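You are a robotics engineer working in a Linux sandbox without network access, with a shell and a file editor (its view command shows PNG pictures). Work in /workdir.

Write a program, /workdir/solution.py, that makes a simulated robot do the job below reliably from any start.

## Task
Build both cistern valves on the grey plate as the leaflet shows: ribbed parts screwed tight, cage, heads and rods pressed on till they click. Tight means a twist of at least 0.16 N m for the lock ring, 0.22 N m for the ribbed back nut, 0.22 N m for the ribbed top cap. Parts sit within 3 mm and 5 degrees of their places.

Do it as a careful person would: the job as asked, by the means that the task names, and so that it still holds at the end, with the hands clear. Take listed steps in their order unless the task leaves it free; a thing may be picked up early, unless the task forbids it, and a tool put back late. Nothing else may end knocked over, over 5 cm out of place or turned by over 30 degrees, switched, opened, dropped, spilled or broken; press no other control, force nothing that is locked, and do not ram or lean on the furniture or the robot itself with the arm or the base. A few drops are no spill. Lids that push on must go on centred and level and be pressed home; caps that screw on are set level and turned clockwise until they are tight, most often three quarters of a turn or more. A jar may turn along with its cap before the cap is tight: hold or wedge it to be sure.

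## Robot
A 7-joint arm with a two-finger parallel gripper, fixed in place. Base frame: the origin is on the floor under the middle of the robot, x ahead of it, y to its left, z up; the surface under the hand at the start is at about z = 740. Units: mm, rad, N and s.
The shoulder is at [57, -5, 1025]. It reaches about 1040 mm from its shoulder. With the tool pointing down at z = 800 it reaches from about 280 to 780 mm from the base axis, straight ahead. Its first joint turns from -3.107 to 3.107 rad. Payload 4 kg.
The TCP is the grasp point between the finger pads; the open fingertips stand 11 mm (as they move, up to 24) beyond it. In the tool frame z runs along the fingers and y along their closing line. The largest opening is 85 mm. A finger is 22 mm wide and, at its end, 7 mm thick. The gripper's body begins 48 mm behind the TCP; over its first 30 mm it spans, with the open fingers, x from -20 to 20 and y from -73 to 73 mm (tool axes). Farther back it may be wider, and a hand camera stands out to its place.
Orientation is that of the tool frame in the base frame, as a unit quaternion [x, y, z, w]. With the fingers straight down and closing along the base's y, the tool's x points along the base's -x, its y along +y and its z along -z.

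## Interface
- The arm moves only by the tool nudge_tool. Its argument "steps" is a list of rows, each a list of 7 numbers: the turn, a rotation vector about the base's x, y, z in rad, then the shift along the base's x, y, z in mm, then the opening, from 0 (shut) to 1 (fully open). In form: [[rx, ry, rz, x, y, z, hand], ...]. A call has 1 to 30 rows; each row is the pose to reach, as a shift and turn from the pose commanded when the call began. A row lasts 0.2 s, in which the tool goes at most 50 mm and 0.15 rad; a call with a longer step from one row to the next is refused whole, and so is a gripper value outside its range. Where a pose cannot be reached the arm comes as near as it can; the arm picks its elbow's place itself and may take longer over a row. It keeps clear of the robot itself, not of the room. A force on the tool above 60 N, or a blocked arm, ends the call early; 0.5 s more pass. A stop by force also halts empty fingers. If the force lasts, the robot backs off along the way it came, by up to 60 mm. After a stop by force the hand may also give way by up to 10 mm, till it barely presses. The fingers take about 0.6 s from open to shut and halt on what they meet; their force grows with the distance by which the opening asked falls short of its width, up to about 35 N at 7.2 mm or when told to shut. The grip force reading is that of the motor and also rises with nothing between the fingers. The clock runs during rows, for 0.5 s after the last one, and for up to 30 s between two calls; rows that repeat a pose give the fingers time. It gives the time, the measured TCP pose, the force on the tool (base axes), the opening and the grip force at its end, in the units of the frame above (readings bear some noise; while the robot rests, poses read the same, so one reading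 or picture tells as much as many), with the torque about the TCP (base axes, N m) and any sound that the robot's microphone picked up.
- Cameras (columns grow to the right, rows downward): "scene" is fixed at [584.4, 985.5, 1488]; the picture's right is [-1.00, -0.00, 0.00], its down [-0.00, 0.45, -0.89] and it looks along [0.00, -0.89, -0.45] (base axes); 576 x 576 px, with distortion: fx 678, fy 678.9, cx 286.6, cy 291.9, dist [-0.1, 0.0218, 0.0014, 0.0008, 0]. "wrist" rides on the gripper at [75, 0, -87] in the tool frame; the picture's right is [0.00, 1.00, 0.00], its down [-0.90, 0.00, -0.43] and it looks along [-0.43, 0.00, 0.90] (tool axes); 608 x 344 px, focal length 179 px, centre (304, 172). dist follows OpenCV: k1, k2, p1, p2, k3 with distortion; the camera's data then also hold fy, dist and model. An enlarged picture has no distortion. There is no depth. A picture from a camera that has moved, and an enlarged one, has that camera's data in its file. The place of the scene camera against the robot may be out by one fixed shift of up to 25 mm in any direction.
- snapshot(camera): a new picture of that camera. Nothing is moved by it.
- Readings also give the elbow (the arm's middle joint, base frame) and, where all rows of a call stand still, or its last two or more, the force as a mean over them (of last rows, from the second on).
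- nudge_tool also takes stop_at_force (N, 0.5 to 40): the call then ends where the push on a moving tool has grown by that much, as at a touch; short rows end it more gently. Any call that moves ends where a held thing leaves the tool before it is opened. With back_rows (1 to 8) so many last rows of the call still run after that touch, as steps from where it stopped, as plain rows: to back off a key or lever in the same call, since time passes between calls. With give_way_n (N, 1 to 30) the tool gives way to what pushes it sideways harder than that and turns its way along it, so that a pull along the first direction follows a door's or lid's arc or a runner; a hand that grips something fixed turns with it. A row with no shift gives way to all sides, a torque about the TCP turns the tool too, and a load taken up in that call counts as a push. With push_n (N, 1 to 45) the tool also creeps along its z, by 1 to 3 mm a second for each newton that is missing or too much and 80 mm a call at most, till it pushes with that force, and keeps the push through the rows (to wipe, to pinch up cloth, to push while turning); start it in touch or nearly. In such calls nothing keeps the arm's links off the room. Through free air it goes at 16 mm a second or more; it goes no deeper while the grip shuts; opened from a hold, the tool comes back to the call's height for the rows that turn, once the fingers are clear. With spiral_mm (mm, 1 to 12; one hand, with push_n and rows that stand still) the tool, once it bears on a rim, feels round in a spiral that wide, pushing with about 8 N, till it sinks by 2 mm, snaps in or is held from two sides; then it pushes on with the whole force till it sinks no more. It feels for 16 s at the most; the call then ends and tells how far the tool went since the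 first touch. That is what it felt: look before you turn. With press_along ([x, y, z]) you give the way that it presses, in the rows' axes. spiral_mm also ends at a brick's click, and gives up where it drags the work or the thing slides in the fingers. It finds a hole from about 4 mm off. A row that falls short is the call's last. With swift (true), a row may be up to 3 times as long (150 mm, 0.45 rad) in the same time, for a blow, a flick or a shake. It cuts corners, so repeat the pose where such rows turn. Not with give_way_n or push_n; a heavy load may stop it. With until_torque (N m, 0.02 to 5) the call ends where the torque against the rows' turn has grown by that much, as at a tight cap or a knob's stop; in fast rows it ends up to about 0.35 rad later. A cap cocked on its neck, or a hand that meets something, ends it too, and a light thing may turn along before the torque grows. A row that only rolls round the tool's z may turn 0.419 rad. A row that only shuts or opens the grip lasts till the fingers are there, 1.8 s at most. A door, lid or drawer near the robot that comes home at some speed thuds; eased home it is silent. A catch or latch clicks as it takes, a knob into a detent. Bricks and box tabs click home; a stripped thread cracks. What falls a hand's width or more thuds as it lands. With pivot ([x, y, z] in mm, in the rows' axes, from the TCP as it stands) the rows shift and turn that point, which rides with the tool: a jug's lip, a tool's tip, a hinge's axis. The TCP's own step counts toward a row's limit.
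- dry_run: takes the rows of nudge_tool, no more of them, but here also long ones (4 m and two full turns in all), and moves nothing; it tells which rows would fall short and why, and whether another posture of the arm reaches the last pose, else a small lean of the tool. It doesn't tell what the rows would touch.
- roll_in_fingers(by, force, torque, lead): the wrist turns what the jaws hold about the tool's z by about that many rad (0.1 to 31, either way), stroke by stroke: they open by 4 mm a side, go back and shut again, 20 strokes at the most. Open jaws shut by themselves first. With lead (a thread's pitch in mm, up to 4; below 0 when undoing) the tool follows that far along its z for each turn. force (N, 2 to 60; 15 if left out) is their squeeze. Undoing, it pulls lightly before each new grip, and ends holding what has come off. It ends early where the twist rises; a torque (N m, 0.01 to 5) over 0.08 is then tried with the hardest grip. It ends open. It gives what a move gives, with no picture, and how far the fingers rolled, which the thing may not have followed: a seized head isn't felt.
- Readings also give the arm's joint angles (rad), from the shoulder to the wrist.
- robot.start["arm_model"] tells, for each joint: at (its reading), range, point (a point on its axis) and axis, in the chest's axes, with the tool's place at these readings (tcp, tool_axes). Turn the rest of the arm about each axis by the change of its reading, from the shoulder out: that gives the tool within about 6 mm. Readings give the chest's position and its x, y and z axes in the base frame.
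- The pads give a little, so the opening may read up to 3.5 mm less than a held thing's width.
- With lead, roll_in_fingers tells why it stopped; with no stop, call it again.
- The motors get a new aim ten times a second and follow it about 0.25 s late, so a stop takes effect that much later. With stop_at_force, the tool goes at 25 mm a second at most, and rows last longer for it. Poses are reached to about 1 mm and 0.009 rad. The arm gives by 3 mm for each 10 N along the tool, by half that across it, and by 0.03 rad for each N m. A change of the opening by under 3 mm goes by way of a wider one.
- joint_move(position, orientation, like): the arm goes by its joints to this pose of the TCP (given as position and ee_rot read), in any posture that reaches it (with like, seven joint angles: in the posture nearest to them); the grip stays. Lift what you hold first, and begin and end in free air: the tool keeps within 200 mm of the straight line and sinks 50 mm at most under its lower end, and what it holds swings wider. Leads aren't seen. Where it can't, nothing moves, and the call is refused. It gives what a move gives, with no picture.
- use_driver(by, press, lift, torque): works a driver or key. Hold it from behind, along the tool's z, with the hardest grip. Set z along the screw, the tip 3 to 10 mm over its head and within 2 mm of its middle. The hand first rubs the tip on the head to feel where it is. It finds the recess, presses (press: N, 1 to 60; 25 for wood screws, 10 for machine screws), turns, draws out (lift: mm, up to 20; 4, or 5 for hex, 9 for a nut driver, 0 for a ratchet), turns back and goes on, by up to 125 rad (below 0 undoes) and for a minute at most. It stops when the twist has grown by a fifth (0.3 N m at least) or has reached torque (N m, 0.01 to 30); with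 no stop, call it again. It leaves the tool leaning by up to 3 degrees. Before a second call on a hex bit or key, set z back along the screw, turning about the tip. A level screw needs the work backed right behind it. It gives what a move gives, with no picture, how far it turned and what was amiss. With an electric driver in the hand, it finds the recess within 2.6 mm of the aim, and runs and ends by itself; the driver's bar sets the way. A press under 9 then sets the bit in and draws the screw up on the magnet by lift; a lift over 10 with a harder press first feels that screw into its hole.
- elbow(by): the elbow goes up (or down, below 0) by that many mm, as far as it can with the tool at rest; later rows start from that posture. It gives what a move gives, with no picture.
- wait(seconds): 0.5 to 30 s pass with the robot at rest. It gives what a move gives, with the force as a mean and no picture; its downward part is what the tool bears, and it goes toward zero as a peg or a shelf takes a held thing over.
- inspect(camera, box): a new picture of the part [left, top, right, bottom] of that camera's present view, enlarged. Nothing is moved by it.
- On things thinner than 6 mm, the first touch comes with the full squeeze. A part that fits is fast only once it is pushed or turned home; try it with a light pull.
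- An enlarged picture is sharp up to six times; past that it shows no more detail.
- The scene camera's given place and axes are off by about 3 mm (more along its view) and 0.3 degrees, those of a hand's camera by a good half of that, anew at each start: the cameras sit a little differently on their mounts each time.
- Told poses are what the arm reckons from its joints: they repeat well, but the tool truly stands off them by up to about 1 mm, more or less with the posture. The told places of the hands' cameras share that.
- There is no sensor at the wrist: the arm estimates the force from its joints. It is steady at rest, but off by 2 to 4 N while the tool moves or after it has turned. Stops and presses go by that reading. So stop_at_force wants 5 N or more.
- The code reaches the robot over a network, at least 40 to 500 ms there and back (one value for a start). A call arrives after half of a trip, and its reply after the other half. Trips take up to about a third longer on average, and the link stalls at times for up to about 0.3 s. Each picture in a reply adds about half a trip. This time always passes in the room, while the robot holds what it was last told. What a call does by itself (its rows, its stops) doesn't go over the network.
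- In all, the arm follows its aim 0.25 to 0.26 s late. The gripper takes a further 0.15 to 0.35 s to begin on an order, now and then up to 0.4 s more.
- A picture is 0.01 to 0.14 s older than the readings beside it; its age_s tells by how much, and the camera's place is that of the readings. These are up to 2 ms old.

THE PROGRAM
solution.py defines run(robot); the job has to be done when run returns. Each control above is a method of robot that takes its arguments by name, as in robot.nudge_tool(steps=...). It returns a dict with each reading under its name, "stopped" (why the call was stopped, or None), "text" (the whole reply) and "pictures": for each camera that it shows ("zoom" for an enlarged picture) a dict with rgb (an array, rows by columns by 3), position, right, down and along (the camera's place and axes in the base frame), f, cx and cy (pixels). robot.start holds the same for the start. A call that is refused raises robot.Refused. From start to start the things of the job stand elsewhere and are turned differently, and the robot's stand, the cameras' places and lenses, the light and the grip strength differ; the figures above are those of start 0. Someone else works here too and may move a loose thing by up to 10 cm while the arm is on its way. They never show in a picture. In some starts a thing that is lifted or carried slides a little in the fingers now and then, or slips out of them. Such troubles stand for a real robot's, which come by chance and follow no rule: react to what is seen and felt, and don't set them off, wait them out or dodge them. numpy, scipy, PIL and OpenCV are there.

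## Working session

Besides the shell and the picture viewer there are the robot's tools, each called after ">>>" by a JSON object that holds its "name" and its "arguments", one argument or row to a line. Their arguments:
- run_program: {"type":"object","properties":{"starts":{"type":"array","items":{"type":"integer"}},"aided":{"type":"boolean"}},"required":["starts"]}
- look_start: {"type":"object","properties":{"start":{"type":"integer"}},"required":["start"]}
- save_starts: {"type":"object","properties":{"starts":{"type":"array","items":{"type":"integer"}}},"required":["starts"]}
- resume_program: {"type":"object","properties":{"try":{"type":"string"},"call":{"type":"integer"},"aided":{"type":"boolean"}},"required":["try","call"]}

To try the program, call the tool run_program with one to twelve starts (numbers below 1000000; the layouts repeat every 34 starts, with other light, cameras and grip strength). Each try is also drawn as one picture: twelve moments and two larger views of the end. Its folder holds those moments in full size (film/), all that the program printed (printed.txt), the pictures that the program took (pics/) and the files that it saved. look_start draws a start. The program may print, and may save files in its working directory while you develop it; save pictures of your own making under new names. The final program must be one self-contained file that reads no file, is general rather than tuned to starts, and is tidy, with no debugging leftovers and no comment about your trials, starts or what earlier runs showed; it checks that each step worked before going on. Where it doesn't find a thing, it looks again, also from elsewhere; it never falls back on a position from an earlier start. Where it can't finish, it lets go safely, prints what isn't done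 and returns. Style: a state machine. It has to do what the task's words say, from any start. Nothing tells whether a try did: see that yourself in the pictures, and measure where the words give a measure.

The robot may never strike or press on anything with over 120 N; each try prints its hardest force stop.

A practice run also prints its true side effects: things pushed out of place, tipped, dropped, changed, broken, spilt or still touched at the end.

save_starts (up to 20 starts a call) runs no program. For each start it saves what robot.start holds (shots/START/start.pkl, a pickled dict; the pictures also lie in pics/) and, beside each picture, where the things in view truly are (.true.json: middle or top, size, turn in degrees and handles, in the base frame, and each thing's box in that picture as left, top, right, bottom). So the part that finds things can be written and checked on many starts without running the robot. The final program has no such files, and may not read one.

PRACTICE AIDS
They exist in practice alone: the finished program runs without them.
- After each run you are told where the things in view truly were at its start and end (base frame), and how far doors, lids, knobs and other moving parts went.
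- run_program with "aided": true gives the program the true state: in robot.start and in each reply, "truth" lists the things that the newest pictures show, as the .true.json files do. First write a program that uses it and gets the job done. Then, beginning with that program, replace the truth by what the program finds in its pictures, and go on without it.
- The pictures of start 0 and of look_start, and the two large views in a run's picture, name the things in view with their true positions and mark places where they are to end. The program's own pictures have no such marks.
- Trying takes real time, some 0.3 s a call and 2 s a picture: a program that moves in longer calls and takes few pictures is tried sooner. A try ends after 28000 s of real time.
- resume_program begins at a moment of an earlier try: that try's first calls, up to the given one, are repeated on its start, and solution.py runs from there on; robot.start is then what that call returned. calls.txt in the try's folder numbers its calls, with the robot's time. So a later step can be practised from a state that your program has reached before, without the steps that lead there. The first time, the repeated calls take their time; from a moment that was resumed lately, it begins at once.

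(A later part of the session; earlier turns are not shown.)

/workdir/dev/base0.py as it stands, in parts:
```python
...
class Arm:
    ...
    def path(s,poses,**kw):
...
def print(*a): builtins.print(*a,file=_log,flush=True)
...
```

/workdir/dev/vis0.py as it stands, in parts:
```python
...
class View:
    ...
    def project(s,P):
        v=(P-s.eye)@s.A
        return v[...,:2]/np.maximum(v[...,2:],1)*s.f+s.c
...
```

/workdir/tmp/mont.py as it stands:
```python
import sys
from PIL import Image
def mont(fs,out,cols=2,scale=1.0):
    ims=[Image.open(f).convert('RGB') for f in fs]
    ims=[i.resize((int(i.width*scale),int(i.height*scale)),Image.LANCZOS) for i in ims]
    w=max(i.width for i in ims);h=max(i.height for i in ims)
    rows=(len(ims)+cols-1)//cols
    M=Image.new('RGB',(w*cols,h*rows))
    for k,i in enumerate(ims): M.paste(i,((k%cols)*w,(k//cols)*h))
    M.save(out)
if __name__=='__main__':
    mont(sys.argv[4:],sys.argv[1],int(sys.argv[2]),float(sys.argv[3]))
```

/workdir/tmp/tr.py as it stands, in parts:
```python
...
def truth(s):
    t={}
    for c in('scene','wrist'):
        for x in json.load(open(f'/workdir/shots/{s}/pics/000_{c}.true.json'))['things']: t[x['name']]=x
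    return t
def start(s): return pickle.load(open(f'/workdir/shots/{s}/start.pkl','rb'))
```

>>> {"name": "run_program", "arguments": {
  "starts": [1,4,6,8,10,13,17,19]
}}

```text
start 1: the program ran to its end; ended at 23 s after 18 calls; force stops 0; side effects: none; picture: runs/006_start1/film.png
truly, at the start (base frame, mm): flush seal middle [176.0, 589.0, 747.0], turned -155.0 degrees; overflow pipe middle [255.0, 683.0, 807.0], turned -69.0 degrees; weight ring middle [33.0, 695.0, 746.0], turned 91.0 degrees; yellow float middle [259.0, 399.0, 758.0], turned -37.0 degrees; rubber washer middle [487.0, 498.0, 744.0], turned -89.0 degrees; blue float middle [462.0, 370.0, 764.0], turned -152.0 degrees; inlet filter middle [404.0, 592.0, 758.0], turned -109.0 degrees; diaphragm plug middle [529.0, 157.0, 751.0], turned 155.0 degrees; valve cage middle [190.0, 460.0, 796.0], turned 157.0 degrees; lock ring middle [202.0, 787.0, 749.0], turned -4.0 degrees; rod head middle [112.0, 852.0, 758.0], turned -154.0 degrees; green push rod middle [426.0, 159.0, 768.0], turned 28.0 degrees; orange push rod middle [351.0, 368.0, 768.0], turned -49.0 degrees; ribbed back nut middle [501.0, 224.0, 748.0], turned -117.0 degrees; inlet head middle [684.0, 232.0, 764.0], turned 68.0 degrees; ribbed top cap middle [624.0, 186.0, 748.0], turned -158.0 degrees
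truly, at the end (base frame, mm): flush seal middle [176.0, 589.0, 747.0], turned -155.0 degrees; overflow pipe middle [255.0, 683.0, 807.0], turned -69.0 degrees; weight ring middle [33.0, 695.0, 746.0], turned 91.0 degrees; yellow float middle [259.0, 399.0, 758.0], turned -37.0 degrees; rubber washer middle [487.0, 498.0, 744.0], turned -89.0 degrees; blue float middle [462.0, 370.0, 764.0], turned -152.0 degrees; inlet filter middle [404.0, 592.0, 758.0], turned -109.0 degrees; diaphragm plug middle [529.0, 157.0, 751.0], turned 155.0 degrees; valve cage middle [190.0, 460.0, 796.0], turned 157.0 degrees; lock ring middle [202.0, 787.0, 749.0], turned -4.0 degrees; rod head middle [112.0, 852.0, 758.0], turned -154.0 degrees; green push rod middle [426.0, 159.0, 768.0], turned 28.0 degrees; orange push rod middle [351.0, 368.0, 768.0], turned -49.0 degrees; ribbed back nut middle [501.0, 224.0, 748.0], turned -117.0 degrees; inlet head middle [684.0, 232.0, 764.0], turned 68.0 degrees; ribbed top cap middle [624.0, 186.0, 748.0], turned -158.0 degrees

start 4: the program ran to its end; ended at 22 s after 18 calls; force stops 0; side effects: none; picture: runs/006_start4/film.png
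truly, at the start (base frame, mm): flush seal middle [692.0, -86.0, 747.0], turned 115.0 degrees; overflow pipe middle [536.0, -427.0, 807.0], turned -172.0 degrees; weight ring middle [357.0, -151.0, 746.0], turned -86.0 degrees; yellow float middle [425.0, -533.0, 758.0], turned 62.0 degrees; rubber washer middle [188.0, -582.0, 744.0], turned 113.0 degrees; blue float middle [104.0, -400.0, 764.0], turned -116.0 degrees; inlet filter middle [179.0, -783.0, 758.0], turned 35.0 degrees; diaphragm plug middle [323.0, -309.0, 751.0], turned 29.0 degrees; valve cage middle [497.0, -269.0, 796.0], turned 55.0 degrees; lock ring middle [402.0, -245.0, 749.0], turned -151.0 degrees; rod head middle [527.0, -162.0, 758.0], turned -113.0 degrees; green push rod middle [150.0, -638.0, 768.0], turned -139.0 degrees; orange push rod middle [7.0, -498.0, 768.0], turned -18.0 degrees; ribbed back nut middle [203.0, -340.0, 748.0], turned 5.0 degrees; inlet head middle [255.0, -496.0, 764.0], turned 9.0 degrees; ribbed top cap middle [306.0, -579.0, 748.0], turned 58.0 degrees
truly, at the end (base frame, mm): flush seal middle [692.0, -86.0, 747.0], turned 115.0 degrees; overflow pipe middle [536.0, -427.0, 807.0], turned -172.0 degrees; weight ring middle [357.0, -151.0, 746.0], turned -86.0 degrees; yellow float middle [425.0, -533.0, 758.0], turned 62.0 degrees; rubber washer middle [188.0, -582.0, 744.0], turned 113.0 degrees; blue float middle [104.0, -400.0, 764.0], turned -116.0 degrees; inlet filter middle [179.0, -783.0, 758.0], turned 35.0 degrees; diaphragm plug middle [323.0, -309.0, 751.0], turned 29.0 degrees; valve cage middle [497.0, -269.0, 796.0], turned 55.0 degrees; lock ring middle [402.0, -245.0, 749.0], turned -151.0 degrees; rod head middle [527.0, -162.0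, 758.0], turned -113.0 degrees; green push rod middle [150.0, -638.0, 768.0], turned -139.0 degrees; orange push rod middle [7.0, -498.0, 768.0], turned -18.0 degrees; ribbed back nut middle [203.0, -340.0, 748.0], turned 5.0 degrees; inlet head middle [255.0, -496.0, 764.0], turned 9.0 degrees; ribbed top cap middle [306.0, -579.0, 748.0], turned 58.0 degrees

start 6: the program ran to its end; ended at 31 s after 18 calls; force stops 0; side effects: none; picture: runs/006_start6/film.png
truly, at the start (base frame, mm): flush seal middle [739.0, -167.0, 747.0], turned -125.0 degrees; overflow pipe middle [672.0, -351.0, 807.0], turned 99.0 degrees; weight ring middle [431.0, -180.0, 746.0], turned -45.0 degrees; yellow float middle [462.0, -250.0, 758.0], turned -168.0 degrees; rubber washer middle [289.0, -399.0, 744.0], turned 148.0 degrees; blue float middle [199.0, -672.0, 764.0], turned 131.0 degrees; inlet filter middle [142.0, -433.0, 758.0], turned -177.0 degrees; diaphragm plug middle [350.0, -304.0, 751.0], turned 51.0 degrees; valve cage middle [562.0, -178.0, 796.0], turned -151.0 degrees; lock ring middle [759.0, 29.0, 749.0], turned 72.0 degrees; rod head middle [599.0, 28.0, 758.0], turned 44.0 degrees; green push rod middle [292.0, -257.0, 768.0], turned 76.0 degrees; orange push rod middle [325.0, -447.0, 768.0], turned -92.0 degrees; ribbed back nut middle [563.0, -434.0, 748.0], turned -166.0 degrees; inlet head middle [384.0, -460.0, 764.0], turned 157.0 degrees; ribbed top cap middle [300.0, -570.0, 748.0], turned -35.0 degrees
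truly, at the end (base frame, mm): flush seal middle [739.0, -167.0, 747.0], turned -125.0 degrees; overflow pipe middle [672.0, -351.0, 807.0], turned 99.0 degrees; weight ring middle [431.0, -180.0, 746.0], turned -45.0 degrees; yellow float middle [462.0, -250.0, 758.0], turned -168.0 degrees; rubber washer middle [289.0, -399.0, 744.0], turned 148.0 degrees; blue float middle [199.0, -672.0, 764.0], turned 131.0 degrees; inlet filter middle [142.0, -433.0, 758.0], turned -177.0 degrees; diaphragm plug middle [350.0, -304.0, 751.0], turned 51.0 degrees; valve cage middle [562.0, -178.0, 796.0], turned -151.0 degrees; lock ring middle [759.0, 29.0, 749.0], turned 72.0 degrees; rod head middle [599.0, 28.0, 758.0], turned 44.0 degrees; green push rod middle [292.0, -257.0, 768.0], turned 76.0 degrees; orange push rod middle [325.0, -447.0, 768.0], turned -92.0 degrees; ribbed back nut middle [563.0, -434.0, 748.0], turned -166.0 degrees; inlet head middle [384.0, -460.0, 764.0], turned 157.0 degrees; ribbed top cap middle [300.0, -570.0, 748.0], turned -35.0 degrees

start 8: the program ran to its end; ended at 22 s after 18 calls; force stops 0; side effects: none; picture: runs/006_start8/film.png
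truly, at the start (base frame, mm): flush seal middle [539.0, 7.0, 747.0], turned -80.0 degrees; overflow pipe middle [597.0, -308.0, 807.0], turned -97.0 degrees; weight ring middle [648.0, -85.0, 746.0], turned -43.0 degrees; yellow float middle [726.0, -181.0, 758.0], turned 164.0 degrees; rubber washer middle [216.0, -398.0, 744.0], turned 6.0 degrees; blue float middle [501.0, -354.0, 764.0], turned -93.0 degrees; inlet filter middle [230.0, -275.0, 758.0], turned -134.0 degrees; diaphragm plug middle [385.0, -228.0, 751.0], turned 67.0 degrees; valve cage middle [790.0, -79.0, 796.0], turned 148.0 degrees; lock ring middle [680.0, -12.0, 749.0], turned -47.0 degrees; rod head middle [664.0, 90.0, 758.0], turned -12.0 degrees; green push rod middle [331.0, -167.0, 768.0], turned -28.0 degrees; orange push rod middle [399.0, -424.0, 768.0], turned 16.0 degrees; ribbed back nut middle [418.0, -318.0, 748.0], turned -82.0 degrees; inlet head middle [304.0, -209.0, 764.0], turned 158.0 degrees; ribbed top cap middle [278.0, -339.0, 748.0], turned -35.0 degrees
truly, at the end (base frame, mm): flush seal middle [539.0, 7.0, 747.0], turned -80.0 degrees; overflow pipe middle [597.0, -308.0, 807.0], turned -97.0 degrees; weight ring middle [648.0, -85.0, 746.0], turned -43.0 degrees; yellow float middle [726.0, -181.0, 758.0], turned 164.0 degrees; rubber washer middle [216.0, -398.0, 744.0], turned 6.0 degrees; blue float middle [501.0, -354.0, 764.0], turned -93.0 degrees; inlet filter middle [230.0, -275.0, 758.0], turned -134.0 degrees; diaphragm plug middle [385.0, -228.0, 751.0], turned 67.0 degrees; valve cage middle [790.0, -79.0, 796.0], turned 148.0 degrees; lock ring middle [680.0, -12.0, 749.0], turned -47.0 degrees; rod head middle [664.0, 90.0, 758.0], turned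 -12.0 degrees; green push rod middle [331.0, -167.0, 768.0], turned -28.0 degrees; orange push rod middle [399.0, -424.0, 768.0], turned 16.0 degrees; ribbed back nut middle [418.0, -318.0, 748.0], turned -82.0 degrees; inlet head middle [304.0, -209.0, 764.0], turned 158.0 degrees; ribbed top cap middle [278.0, -339.0, 748.0], turned -35.0 degrees

start 10: the program ran to its end; ended at 28 s after 18 calls; force stops 0; side effects: none; picture: runs/006_start10/film.png
truly, at the start (base frame, mm): flush seal middle [682.0, -249.0, 747.0], turned -30.0 degrees; overflow pipe middle [336.0, -172.0, 807.0], turned -72.0 degrees; weight ring middle [585.0, -7.0, 746.0], turned -30.0 degrees; yellow float middle [671.0, 125.0, 758.0], turned -114.0 degrees; rubber washer middle [426.0, -458.0, 744.0], turned 63.0 degrees; blue float middle [171.0, -425.0, 764.0], turned 105.0 degrees; inlet filter middle [387.0, -565.0, 758.0], turned 144.0 degrees; diaphragm plug middle [243.0, -390.0, 751.0], turned 7.0 degrees; valve cage middle [833.0, 3.0, 796.0], turned 78.0 degrees; lock ring middle [530.0, -110.0, 749.0], turned 96.0 degrees; rod head middle [637.0, -161.0, 758.0], turned 174.0 degrees; green push rod middle [640.0, -388.0, 768.0], turned -168.0 degrees; orange push rod middle [316.0, -487.0, 758.0], turned 12.0 degrees; ribbed back nut middle [532.0, -448.0, 748.0], turned -171.0 degrees; inlet head middle [571.0, -376.0, 764.0], turned -161.0 degrees; ribbed top cap middle [105.0, -508.0, 748.0], turned -126.0 degrees
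truly, at the end (base frame, mm): flush seal middle [682.0, -249.0, 747.0], turned -30.0 degrees; overflow pipe middle [336.0, -172.0, 807.0], turned -72.0 degrees; weight ring middle [585.0, -7.0, 746.0], turned -30.0 degrees; yellow float middle [671.0, 125.0, 758.0], turned -114.0 degrees; rubber washer middle [426.0, -458.0, 744.0], turned 63.0 degrees; blue float middle [171.0, -425.0, 764.0], turned 105.0 degrees; inlet filter middle [387.0, -565.0, 758.0], turned 144.0 degrees; diaphragm plug middle [243.0, -390.0, 751.0], turned 7.0 degrees; valve cage middle [833.0, 3.0, 796.0], turned 78.0 degrees; lock ring middle [530.0, -110.0, 749.0], turned 96.0 degrees; rod head middle [637.0, -161.0, 758.0], turned 174.0 degrees; green push rod middle [640.0, -388.0, 768.0], turned -168.0 degrees; orange push rod middle [316.0, -487.0, 758.0], turned 12.0 degrees; ribbed back nut middle [532.0, -448.0, 748.0], turned -171.0 degrees; inlet head middle [571.0, -376.0, 764.0], turned -161.0 degrees; ribbed top cap middle [105.0, -508.0, 748.0], turned -126.0 degrees

start 13: the program ran to its end; ended at 29 s after 18 calls; force stops 0; side effects: none; picture: runs/006_start13/film.png
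truly, at the start (base frame, mm): flush seal middle [348.0, 393.0, 747.0], turned -56.0 degrees; overflow pipe middle [238.0, 441.0, 807.0], turned 65.0 degrees; weight ring middle [144.0, 418.0, 746.0], turned 29.0 degrees; yellow float middle [256.0, 351.0, 758.0], turned -129.0 degrees; rubber washer middle [498.0, 144.0, 744.0], turned 63.0 degrees; blue float middle [681.0, 9.0, 764.0], turned -109.0 degrees; inlet filter middle [490.0, 14.0, 758.0], turned -153.0 degrees; diaphragm plug middle [848.0, 36.0, 751.0], turned -149.0 degrees; valve cage middle [550.0, 348.0, 796.0], turned 22.0 degrees; lock ring middle [155.0, 655.0, 749.0], turned -46.0 degrees; rod head middle [269.0, 689.0, 758.0], turned 162.0 degrees; green push rod middle [485.0, 432.0, 768.0], turned 141.0 degrees; orange push rod middle [620.0, 392.0, 768.0], turned 78.0 degrees; ribbed back nut middle [421.0, 169.0, 748.0], turned 151.0 degrees; inlet head middle [628.0, 192.0, 764.0], turned 33.0 degrees; ribbed top cap middle [612.0, -81.0, 748.0], turned 71.0 degrees
truly, at the end (base frame, mm): flush seal middle [348.0, 393.0, 747.0], turned -56.0 degrees; overflow pipe middle [238.0, 441.0, 807.0], turned 65.0 degrees; weight ring middle [144.0, 418.0, 746.0], turned 29.0 degrees; yellow float middle [256.0, 351.0, 758.0], turned -129.0 degrees; rubber washer middle [498.0, 144.0, 744.0], turned 63.0 degrees; blue float middle [681.0, 9.0, 764.0], turned -109.0 degrees; inlet filter middle [490.0, 14.0, 758.0], turned -153.0 degrees; diaphragm plug middle [848.0, 36.0, 751.0], turned -149.0 degrees; valve cage middle [550.0, 348.0, 796.0], turned 22.0 degrees; lock ring middle [155.0, 655.0, 749.0], turned -46.0 degrees; rod head middle [269.0, 689.0, 758.0], turned 162.0 degrees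; green push rod middle [485.0, 432.0, 768.0], turned 141.0 degrees; orange push rod middle [620.0, 392.0, 768.0], turned 78.0 degrees; ribbed back nut middle [421.0, 169.0, 748.0], turned 151.0 degrees; inlet head middle [628.0, 192.0, 764.0], turned 33.0 degrees; ribbed top cap middle [612.0, -81.0, 748.0], turned 71.0 degrees

start 17: the program ran to its end; ended at 25 s after 18 calls; force stops 0; side effects: none; picture: runs/006_start17/film.png
truly, at the start (base frame, mm): flush seal middle [928.0, -111.0, 747.0], turned 113.0 degrees; overflow pipe middle [685.0, -287.0, 807.0], turned 180.0 degrees; weight ring middle [804.0, -150.0, 746.0], turned 114.0 degrees; yellow float middle [550.0, -110.0, 758.0], turned -169.0 degrees; rubber washer middle [344.0, -303.0, 744.0], turned 102.0 degrees; blue float middle [433.0, -325.0, 764.0], turned -127.0 degrees; inlet filter middle [477.0, -429.0, 758.0], turned 3.0 degrees; diaphragm plug middle [224.0, -444.0, 751.0], turned 165.0 degrees; valve cage middle [738.0, -61.0, 796.0], turned 168.0 degrees; lock ring middle [854.0, 4.0, 749.0], turned 142.0 degrees; rod head middle [615.0, -34.0, 758.0], turned -115.0 degrees; green push rod middle [511.0, -177.0, 768.0], turned 73.0 degrees; orange push rod middle [397.0, -397.0, 768.0], turned 75.0 degrees; ribbed back nut middle [232.0, -333.0, 748.0], turned 118.0 degrees; inlet head middle [350.0, -646.0, 764.0], turned -117.0 degrees; ribbed top cap middle [310.0, -524.0, 748.0], turned -109.0 degrees
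truly, at the end (base frame, mm): flush seal middle [928.0, -111.0, 747.0], turned 113.0 degrees; overflow pipe middle [685.0, -287.0, 807.0], turned 180.0 degrees; weight ring middle [804.0, -150.0, 746.0], turned 114.0 degrees; yellow float middle [550.0, -110.0, 758.0], turned -169.0 degrees; rubber washer middle [344.0, -303.0, 744.0], turned 102.0 degrees; blue float middle [433.0, -325.0, 764.0], turned -127.0 degrees; inlet filter middle [477.0, -429.0, 758.0], turned 3.0 degrees; diaphragm plug middle [224.0, -444.0, 751.0], turned 165.0 degrees; valve cage middle [738.0, -61.0, 796.0], turned 168.0 degrees; lock ring middle [854.0, 4.0, 749.0], turned 142.0 degrees; rod head middle [615.0, -34.0, 758.0], turned -115.0 degrees; green push rod middle [511.0, -177.0, 768.0], turned 73.0 degrees; orange push rod middle [397.0, -397.0, 768.0], turned 75.0 degrees; ribbed back nut middle [232.0, -333.0, 748.0], turned 118.0 degrees; inlet head middle [350.0, -646.0, 764.0], turned -117.0 degrees; ribbed top cap middle [310.0, -524.0, 748.0], turned -109.0 degrees

start 19: the program ran to its end; ended at 27 s after 18 calls; force stops 0; side effects: none; picture: runs/006_start19/film.png
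truly, at the start (base frame, mm): flush seal middle [686.0, 25.0, 747.0], turned -28.0 degrees; overflow pipe middle [896.0, -43.0, 807.0], turned 133.0 degrees; weight ring middle [484.0, -208.0, 746.0], turned 57.0 degrees; yellow float middle [645.0, -109.0, 758.0], turned 72.0 degrees; rubber washer middle [506.0, -572.0, 744.0], turned -64.0 degrees; blue float middle [285.0, -398.0, 764.0], turned -153.0 degrees; inlet filter middle [178.0, -502.0, 758.0], turned 37.0 degrees; diaphragm plug middle [394.0, -205.0, 751.0], turned 17.0 degrees; valve cage middle [718.0, -179.0, 796.0], turned 68.0 degrees; lock ring middle [684.0, -349.0, 749.0], turned 5.0 degrees; rod head middle [776.0, -282.0, 758.0], turned -72.0 degrees; green push rod middle [280.0, -662.0, 768.0], turned 8.0 degrees; orange push rod middle [566.0, -432.0, 768.0], turned -29.0 degrees; ribbed back nut middle [529.0, -481.0, 748.0], turned -175.0 degrees; inlet head middle [170.0, -442.0, 764.0], turned -19.0 degrees; ribbed top cap middle [316.0, -500.0, 748.0], turned 38.0 degrees
truly, at the end (base frame, mm): flush seal middle [686.0, 25.0, 747.0], turned -28.0 degrees; overflow pipe middle [896.0, -43.0, 807.0], turned 133.0 degrees; weight ring middle [484.0, -208.0, 746.0], turned 57.0 degrees; yellow float middle [645.0, -109.0, 758.0], turned 72.0 degrees; rubber washer middle [506.0, -572.0, 744.0], turned -64.0 degrees; blue float middle [285.0, -398.0, 764.0], turned -153.0 degrees; inlet filter middle [178.0, -502.0, 758.0], turned 37.0 degrees; diaphragm plug middle [394.0, -205.0, 751.0], turned 17.0 degrees; valve cage middle [718.0, -179.0, 796.0], turned 68.0 degrees; lock ring middle [684.0, -349.0, 749.0], turned 5.0 degrees; rod head middle [776.0, -282.0, 758.0],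 turned -72.0 degrees; green push rod middle [280.0, -662.0, 768.0], turned 8.0 degrees; orange push rod middle [566.0, -432.0, 768.0], turned -29.0 degrees; ribbed back nut middle [529.0, -481.0, 748.0], turned -175.0 degrees; inlet head middle [170.0, -442.0, 764.0], turned -19.0 degrees; ribbed top cap middle [316.0, -500.0, 748.0], turned 38.0 degrees
```

```bash
cd /workdir; head -qn1 runs/0{06,07,08,09,10,11,12,13}*/log.txt; python3 tmp/mont.py tmp/a.png 3 0.85 runs/*_start8/pics/*zoom.png
```

```text
-0.039999999999997815 1.8400000000000039
-1.6799999999999993 0.3200000000000025
-0.239999999999998 1.7600000000000038
-1.6399999999999992 0.3200000000000025
-1.6799999999999993 0.28319999999999956
-1.7599999999999993 0.2000000000000024
-1.6799999999999993 0.24000000000000243
-1.1599999999999988 0.3200000000000025head: cannot open 'runs/007*/log.txt' for reading: No such file or directory
head: cannot open 'runs/008*/log.txt' for reading: No such file or directory
head: cannot open 'runs/009*/log.txt' for reading: No such file or directory
head: cannot open 'runs/010*/log.txt' for reading: No such file or directory
head: cannot open 'runs/011*/log.txt' for reading: No such file or directory
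head: cannot open 'runs/012*/log.txt' for reading: No such file or directory
head: cannot open 'runs/013*/log.txt' for reading: No such file or directory
```

View /workdir/tmp/a.png

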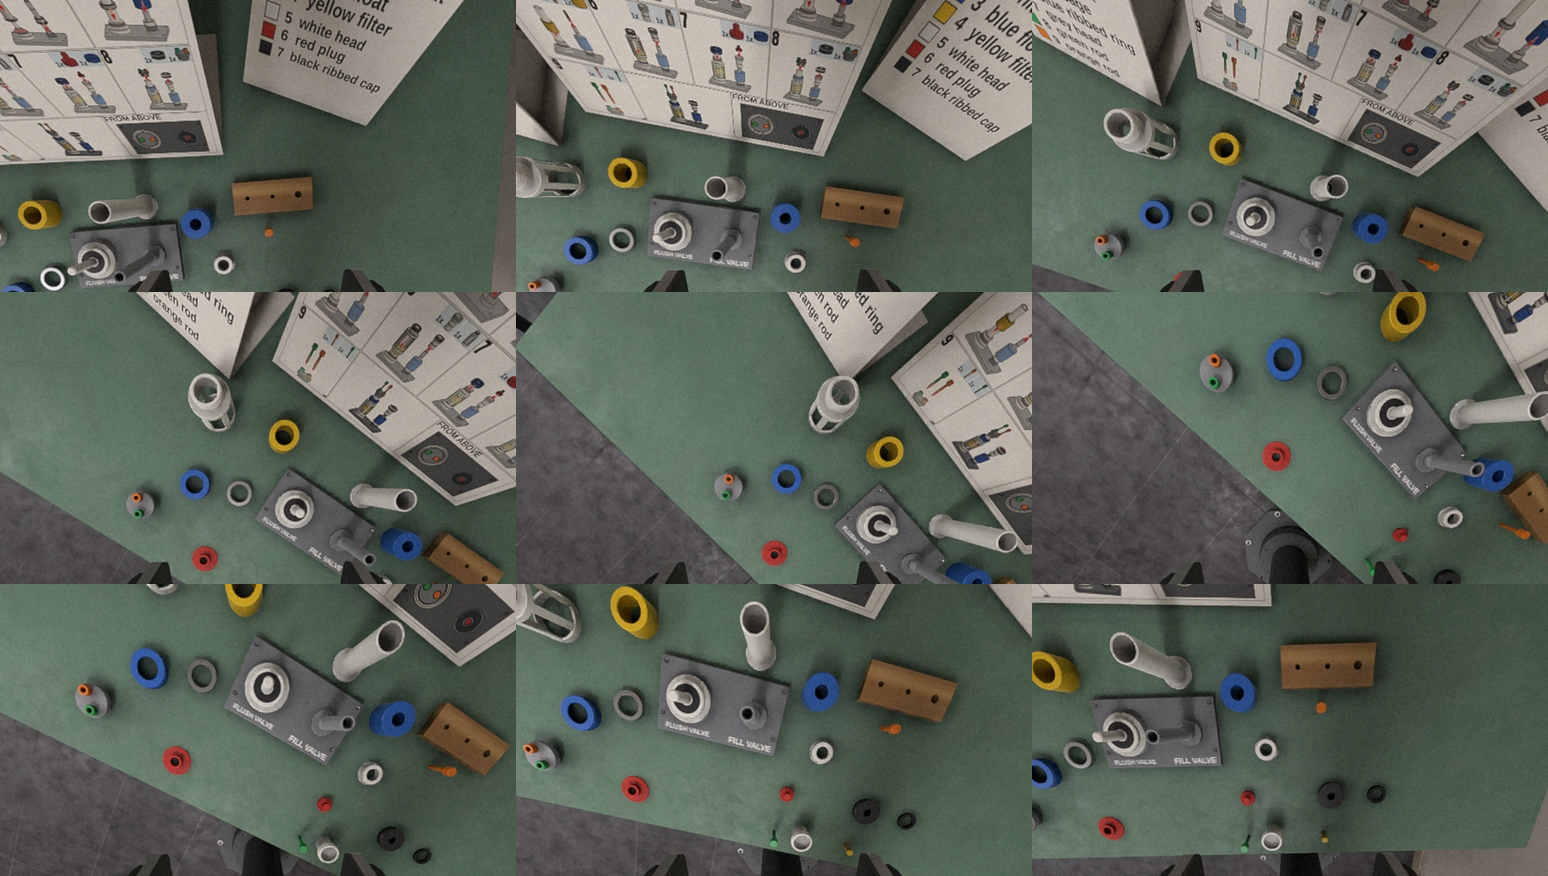

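```bash
cd /workdir
cd tmp; cat > col.py <<'E'
import sys; sys.path.append('../dev')
from vis0 import *; import pickle; from tr import truth
np.set_printoptions(suppress=True,precision=2,linewidth=200)
TOP={'flush seal':(19,4),'overflow pipe':(0,70),'weight ring':(19.3,12),'yellow float':(20,36),'rubber washer':(13.7,9),'blue float':(18,48),'inlet filter':(1,36),'diaphragm plug':(9,10),'valve cage':(25,88),'lock ring':(21,19),'rod head':(22,24),'green push rod':(2,54),'orange push rod':(2,54),'ribbed back nut':(14.5,16),'inlet head':(16,49),'ribbed top cap':(16,17)}
D={n:[] for n in TOP};D['table']=[]
for s in (1,4,6,8,10,13,17,19):
    T=truth(s);refs=[]
    for z in pickle.load(open(f'../runs/006_start{s}/shots.pkl','rb')):
        v=View(z); k=cv2.GaussianBlur(z['rgb'].astype(np.float32),(0,0),.8)
        g=(k[...,1]>1.07*k[...,0])&(k[...,1]>1.05*k[...,2]); ref=np.median(k[g],0); refs.append(ref)
        k=k*(np.array([.31,.42,.32])/ref).astype(np.float32); h=cv2.cvtColor(k,cv2.COLOR_RGB2HSV)
        D['table'].append(h[cv2.erode(g.astype(np.uint8),np.ones((5,5)))>0][::50])
        for n,(r,zz) in TOP.items():
            if T[n]['tilt']: continue
            a=np.arange(0,6.28,.5);u=np.round(v.project(np.array([*T[n]['centre'][:2],740+zz])+np.c_[r*np.cos(a),r*np.sin(a),0*a])).astype(int)
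            if u.min()>=0 and u[:,0].max()<608 and u[:,1].max()<310: D[n].append(h[u[:,1],u[:,0]])
    print(s,np.min(refs,0),np.max(refs,0),'noise',round(v.noise,3))
for n in D:
    d=np.vstack(D[n]); d[:,0]=(d[:,0]+60)%360-60; print('%-16s'%n,*np.percentile(d,[.1,5,50,95,99.9] if n=='table' else [8,25,50,75,92],0).T)
E
python3 col.py
```

```text
1 [ 91.69 105.7   83.07] [106.25 122.15  96.48] noise 0.044
4 [ 96.47 112.13  86.76] [113.77 132.15 102.8 ] noise 0.053
6 [ 91.86 110.96  89.76] [114.1  138.94 113.3 ] noise 0.045
8 [66.15 80.82 67.84] [ 90.4  110.54  94.71] noise 0.074
10 [ 92.9  105.26  83.78] [102.5  115.61  92.38] noise 0.07
13 [ 85.81 108.48  91.97] [111.49 141.28 119.44] noise 0.064
17 [ 96.1  109.57  83.45] [111.96 126.89  97.25] noise 0.063
19 [ 93.77 105.5   81.74] [110.85 127.26  99.57] noise 0.04
flush seal       [5.28 5.59 5.98 6.32 6.82] [0.67 0.69 0.71 0.73 0.75] [0.46 0.5  0.55 0.59 0.64]
overflow pipe    [82.26 86.58 90.31 94.29 97.99] [0.13 0.14 0.15 0.18 0.2 ] [0.46 0.49 0.6  0.64 0.74]
weight ring      [ 85.21  93.89 106.07 119.55 142.86] [0.1  0.11 0.12 0.14 0.17] [0.35 0.45 0.57 0.68 0.83]
yellow float     [51.37 51.94 52.9  54.39 56.17] [0.61 0.67 0.74 0.78 0.81] [0.6  0.66 0.72 0.75 0.79]
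rubber washer    [ 85.64  92.46  99.36 107.29 118.53] [0.12 0.14 0.16 0.2  0.24] [0.11 0.13 0.15 0.17 0.21]
blue float       [212.38 212.83 213.38 213.82 214.27] [0.57 0.63 0.67 0.7  0.7 ] [0.48 0.52 0.58 0.61 0.65]
inlet filter     [51.19 52.19 52.96 54.1  57.07] [0.57 0.64 0.73 0.78 0.81] [0.48 0.6  0.65 0.69 0.74]
diaphragm plug   [5.3  5.82 6.15 6.56 7.94] [0.67 0.69 0.72 0.74 0.76] [0.34 0.41 0.48 0.53 0.59]
valve cage       [76.24 82.44 89.59 93.63 99.06] [0.12 0.13 0.14 0.16 0.19] [0.33 0.45 0.58 0.68 0.76]
lock ring        [211.88 212.5  213.1  213.49 213.91] [0.51 0.6  0.65 0.68 0.7 ] [0.46 0.52 0.57 0.61 0.66]
rod head         [ 44.6  108.46 116.75 125.4  131.45] [0.09 0.1  0.12 0.21 0.53] [0.32 0.4  0.46 0.51 0.57]
green push rod   [130.27 131.45 132.93 133.62 133.98] [0.5  0.6  0.65 0.67 0.68] [0.45 0.51 0.53 0.56 0.61]
orange push rod  [28.11 29.25 30.02 30.72 31.9 ] [0.66 0.75 0.8  0.82 0.84] [0.57 0.62 0.67 0.72 0.76]
ribbed back nut  [ 85.85  90.22  93.84  98.7  108.07] [0.12 0.13 0.13 0.14 0.15] [0.53 0.62 0.72 0.78 0.82]
inlet head       [ 84.28  89.24  94.16 102.41 112.96] [0.12 0.13 0.13 0.14 0.16] [0.44 0.58 0.67 0.73 0.78]
ribbed top cap   [ 83.14  90.54  95.11 100.97 110.57] [0.09 0.1  0.1  0.11 0.13] [0.16 0.17 0.18 0.2  0.24]
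table            [108.88 120.12 125.37 129.22 133.54] [0.2  0.23 0.26 0.28 0.55] [0.17 0.3  0.42 0.52 0.59]
```

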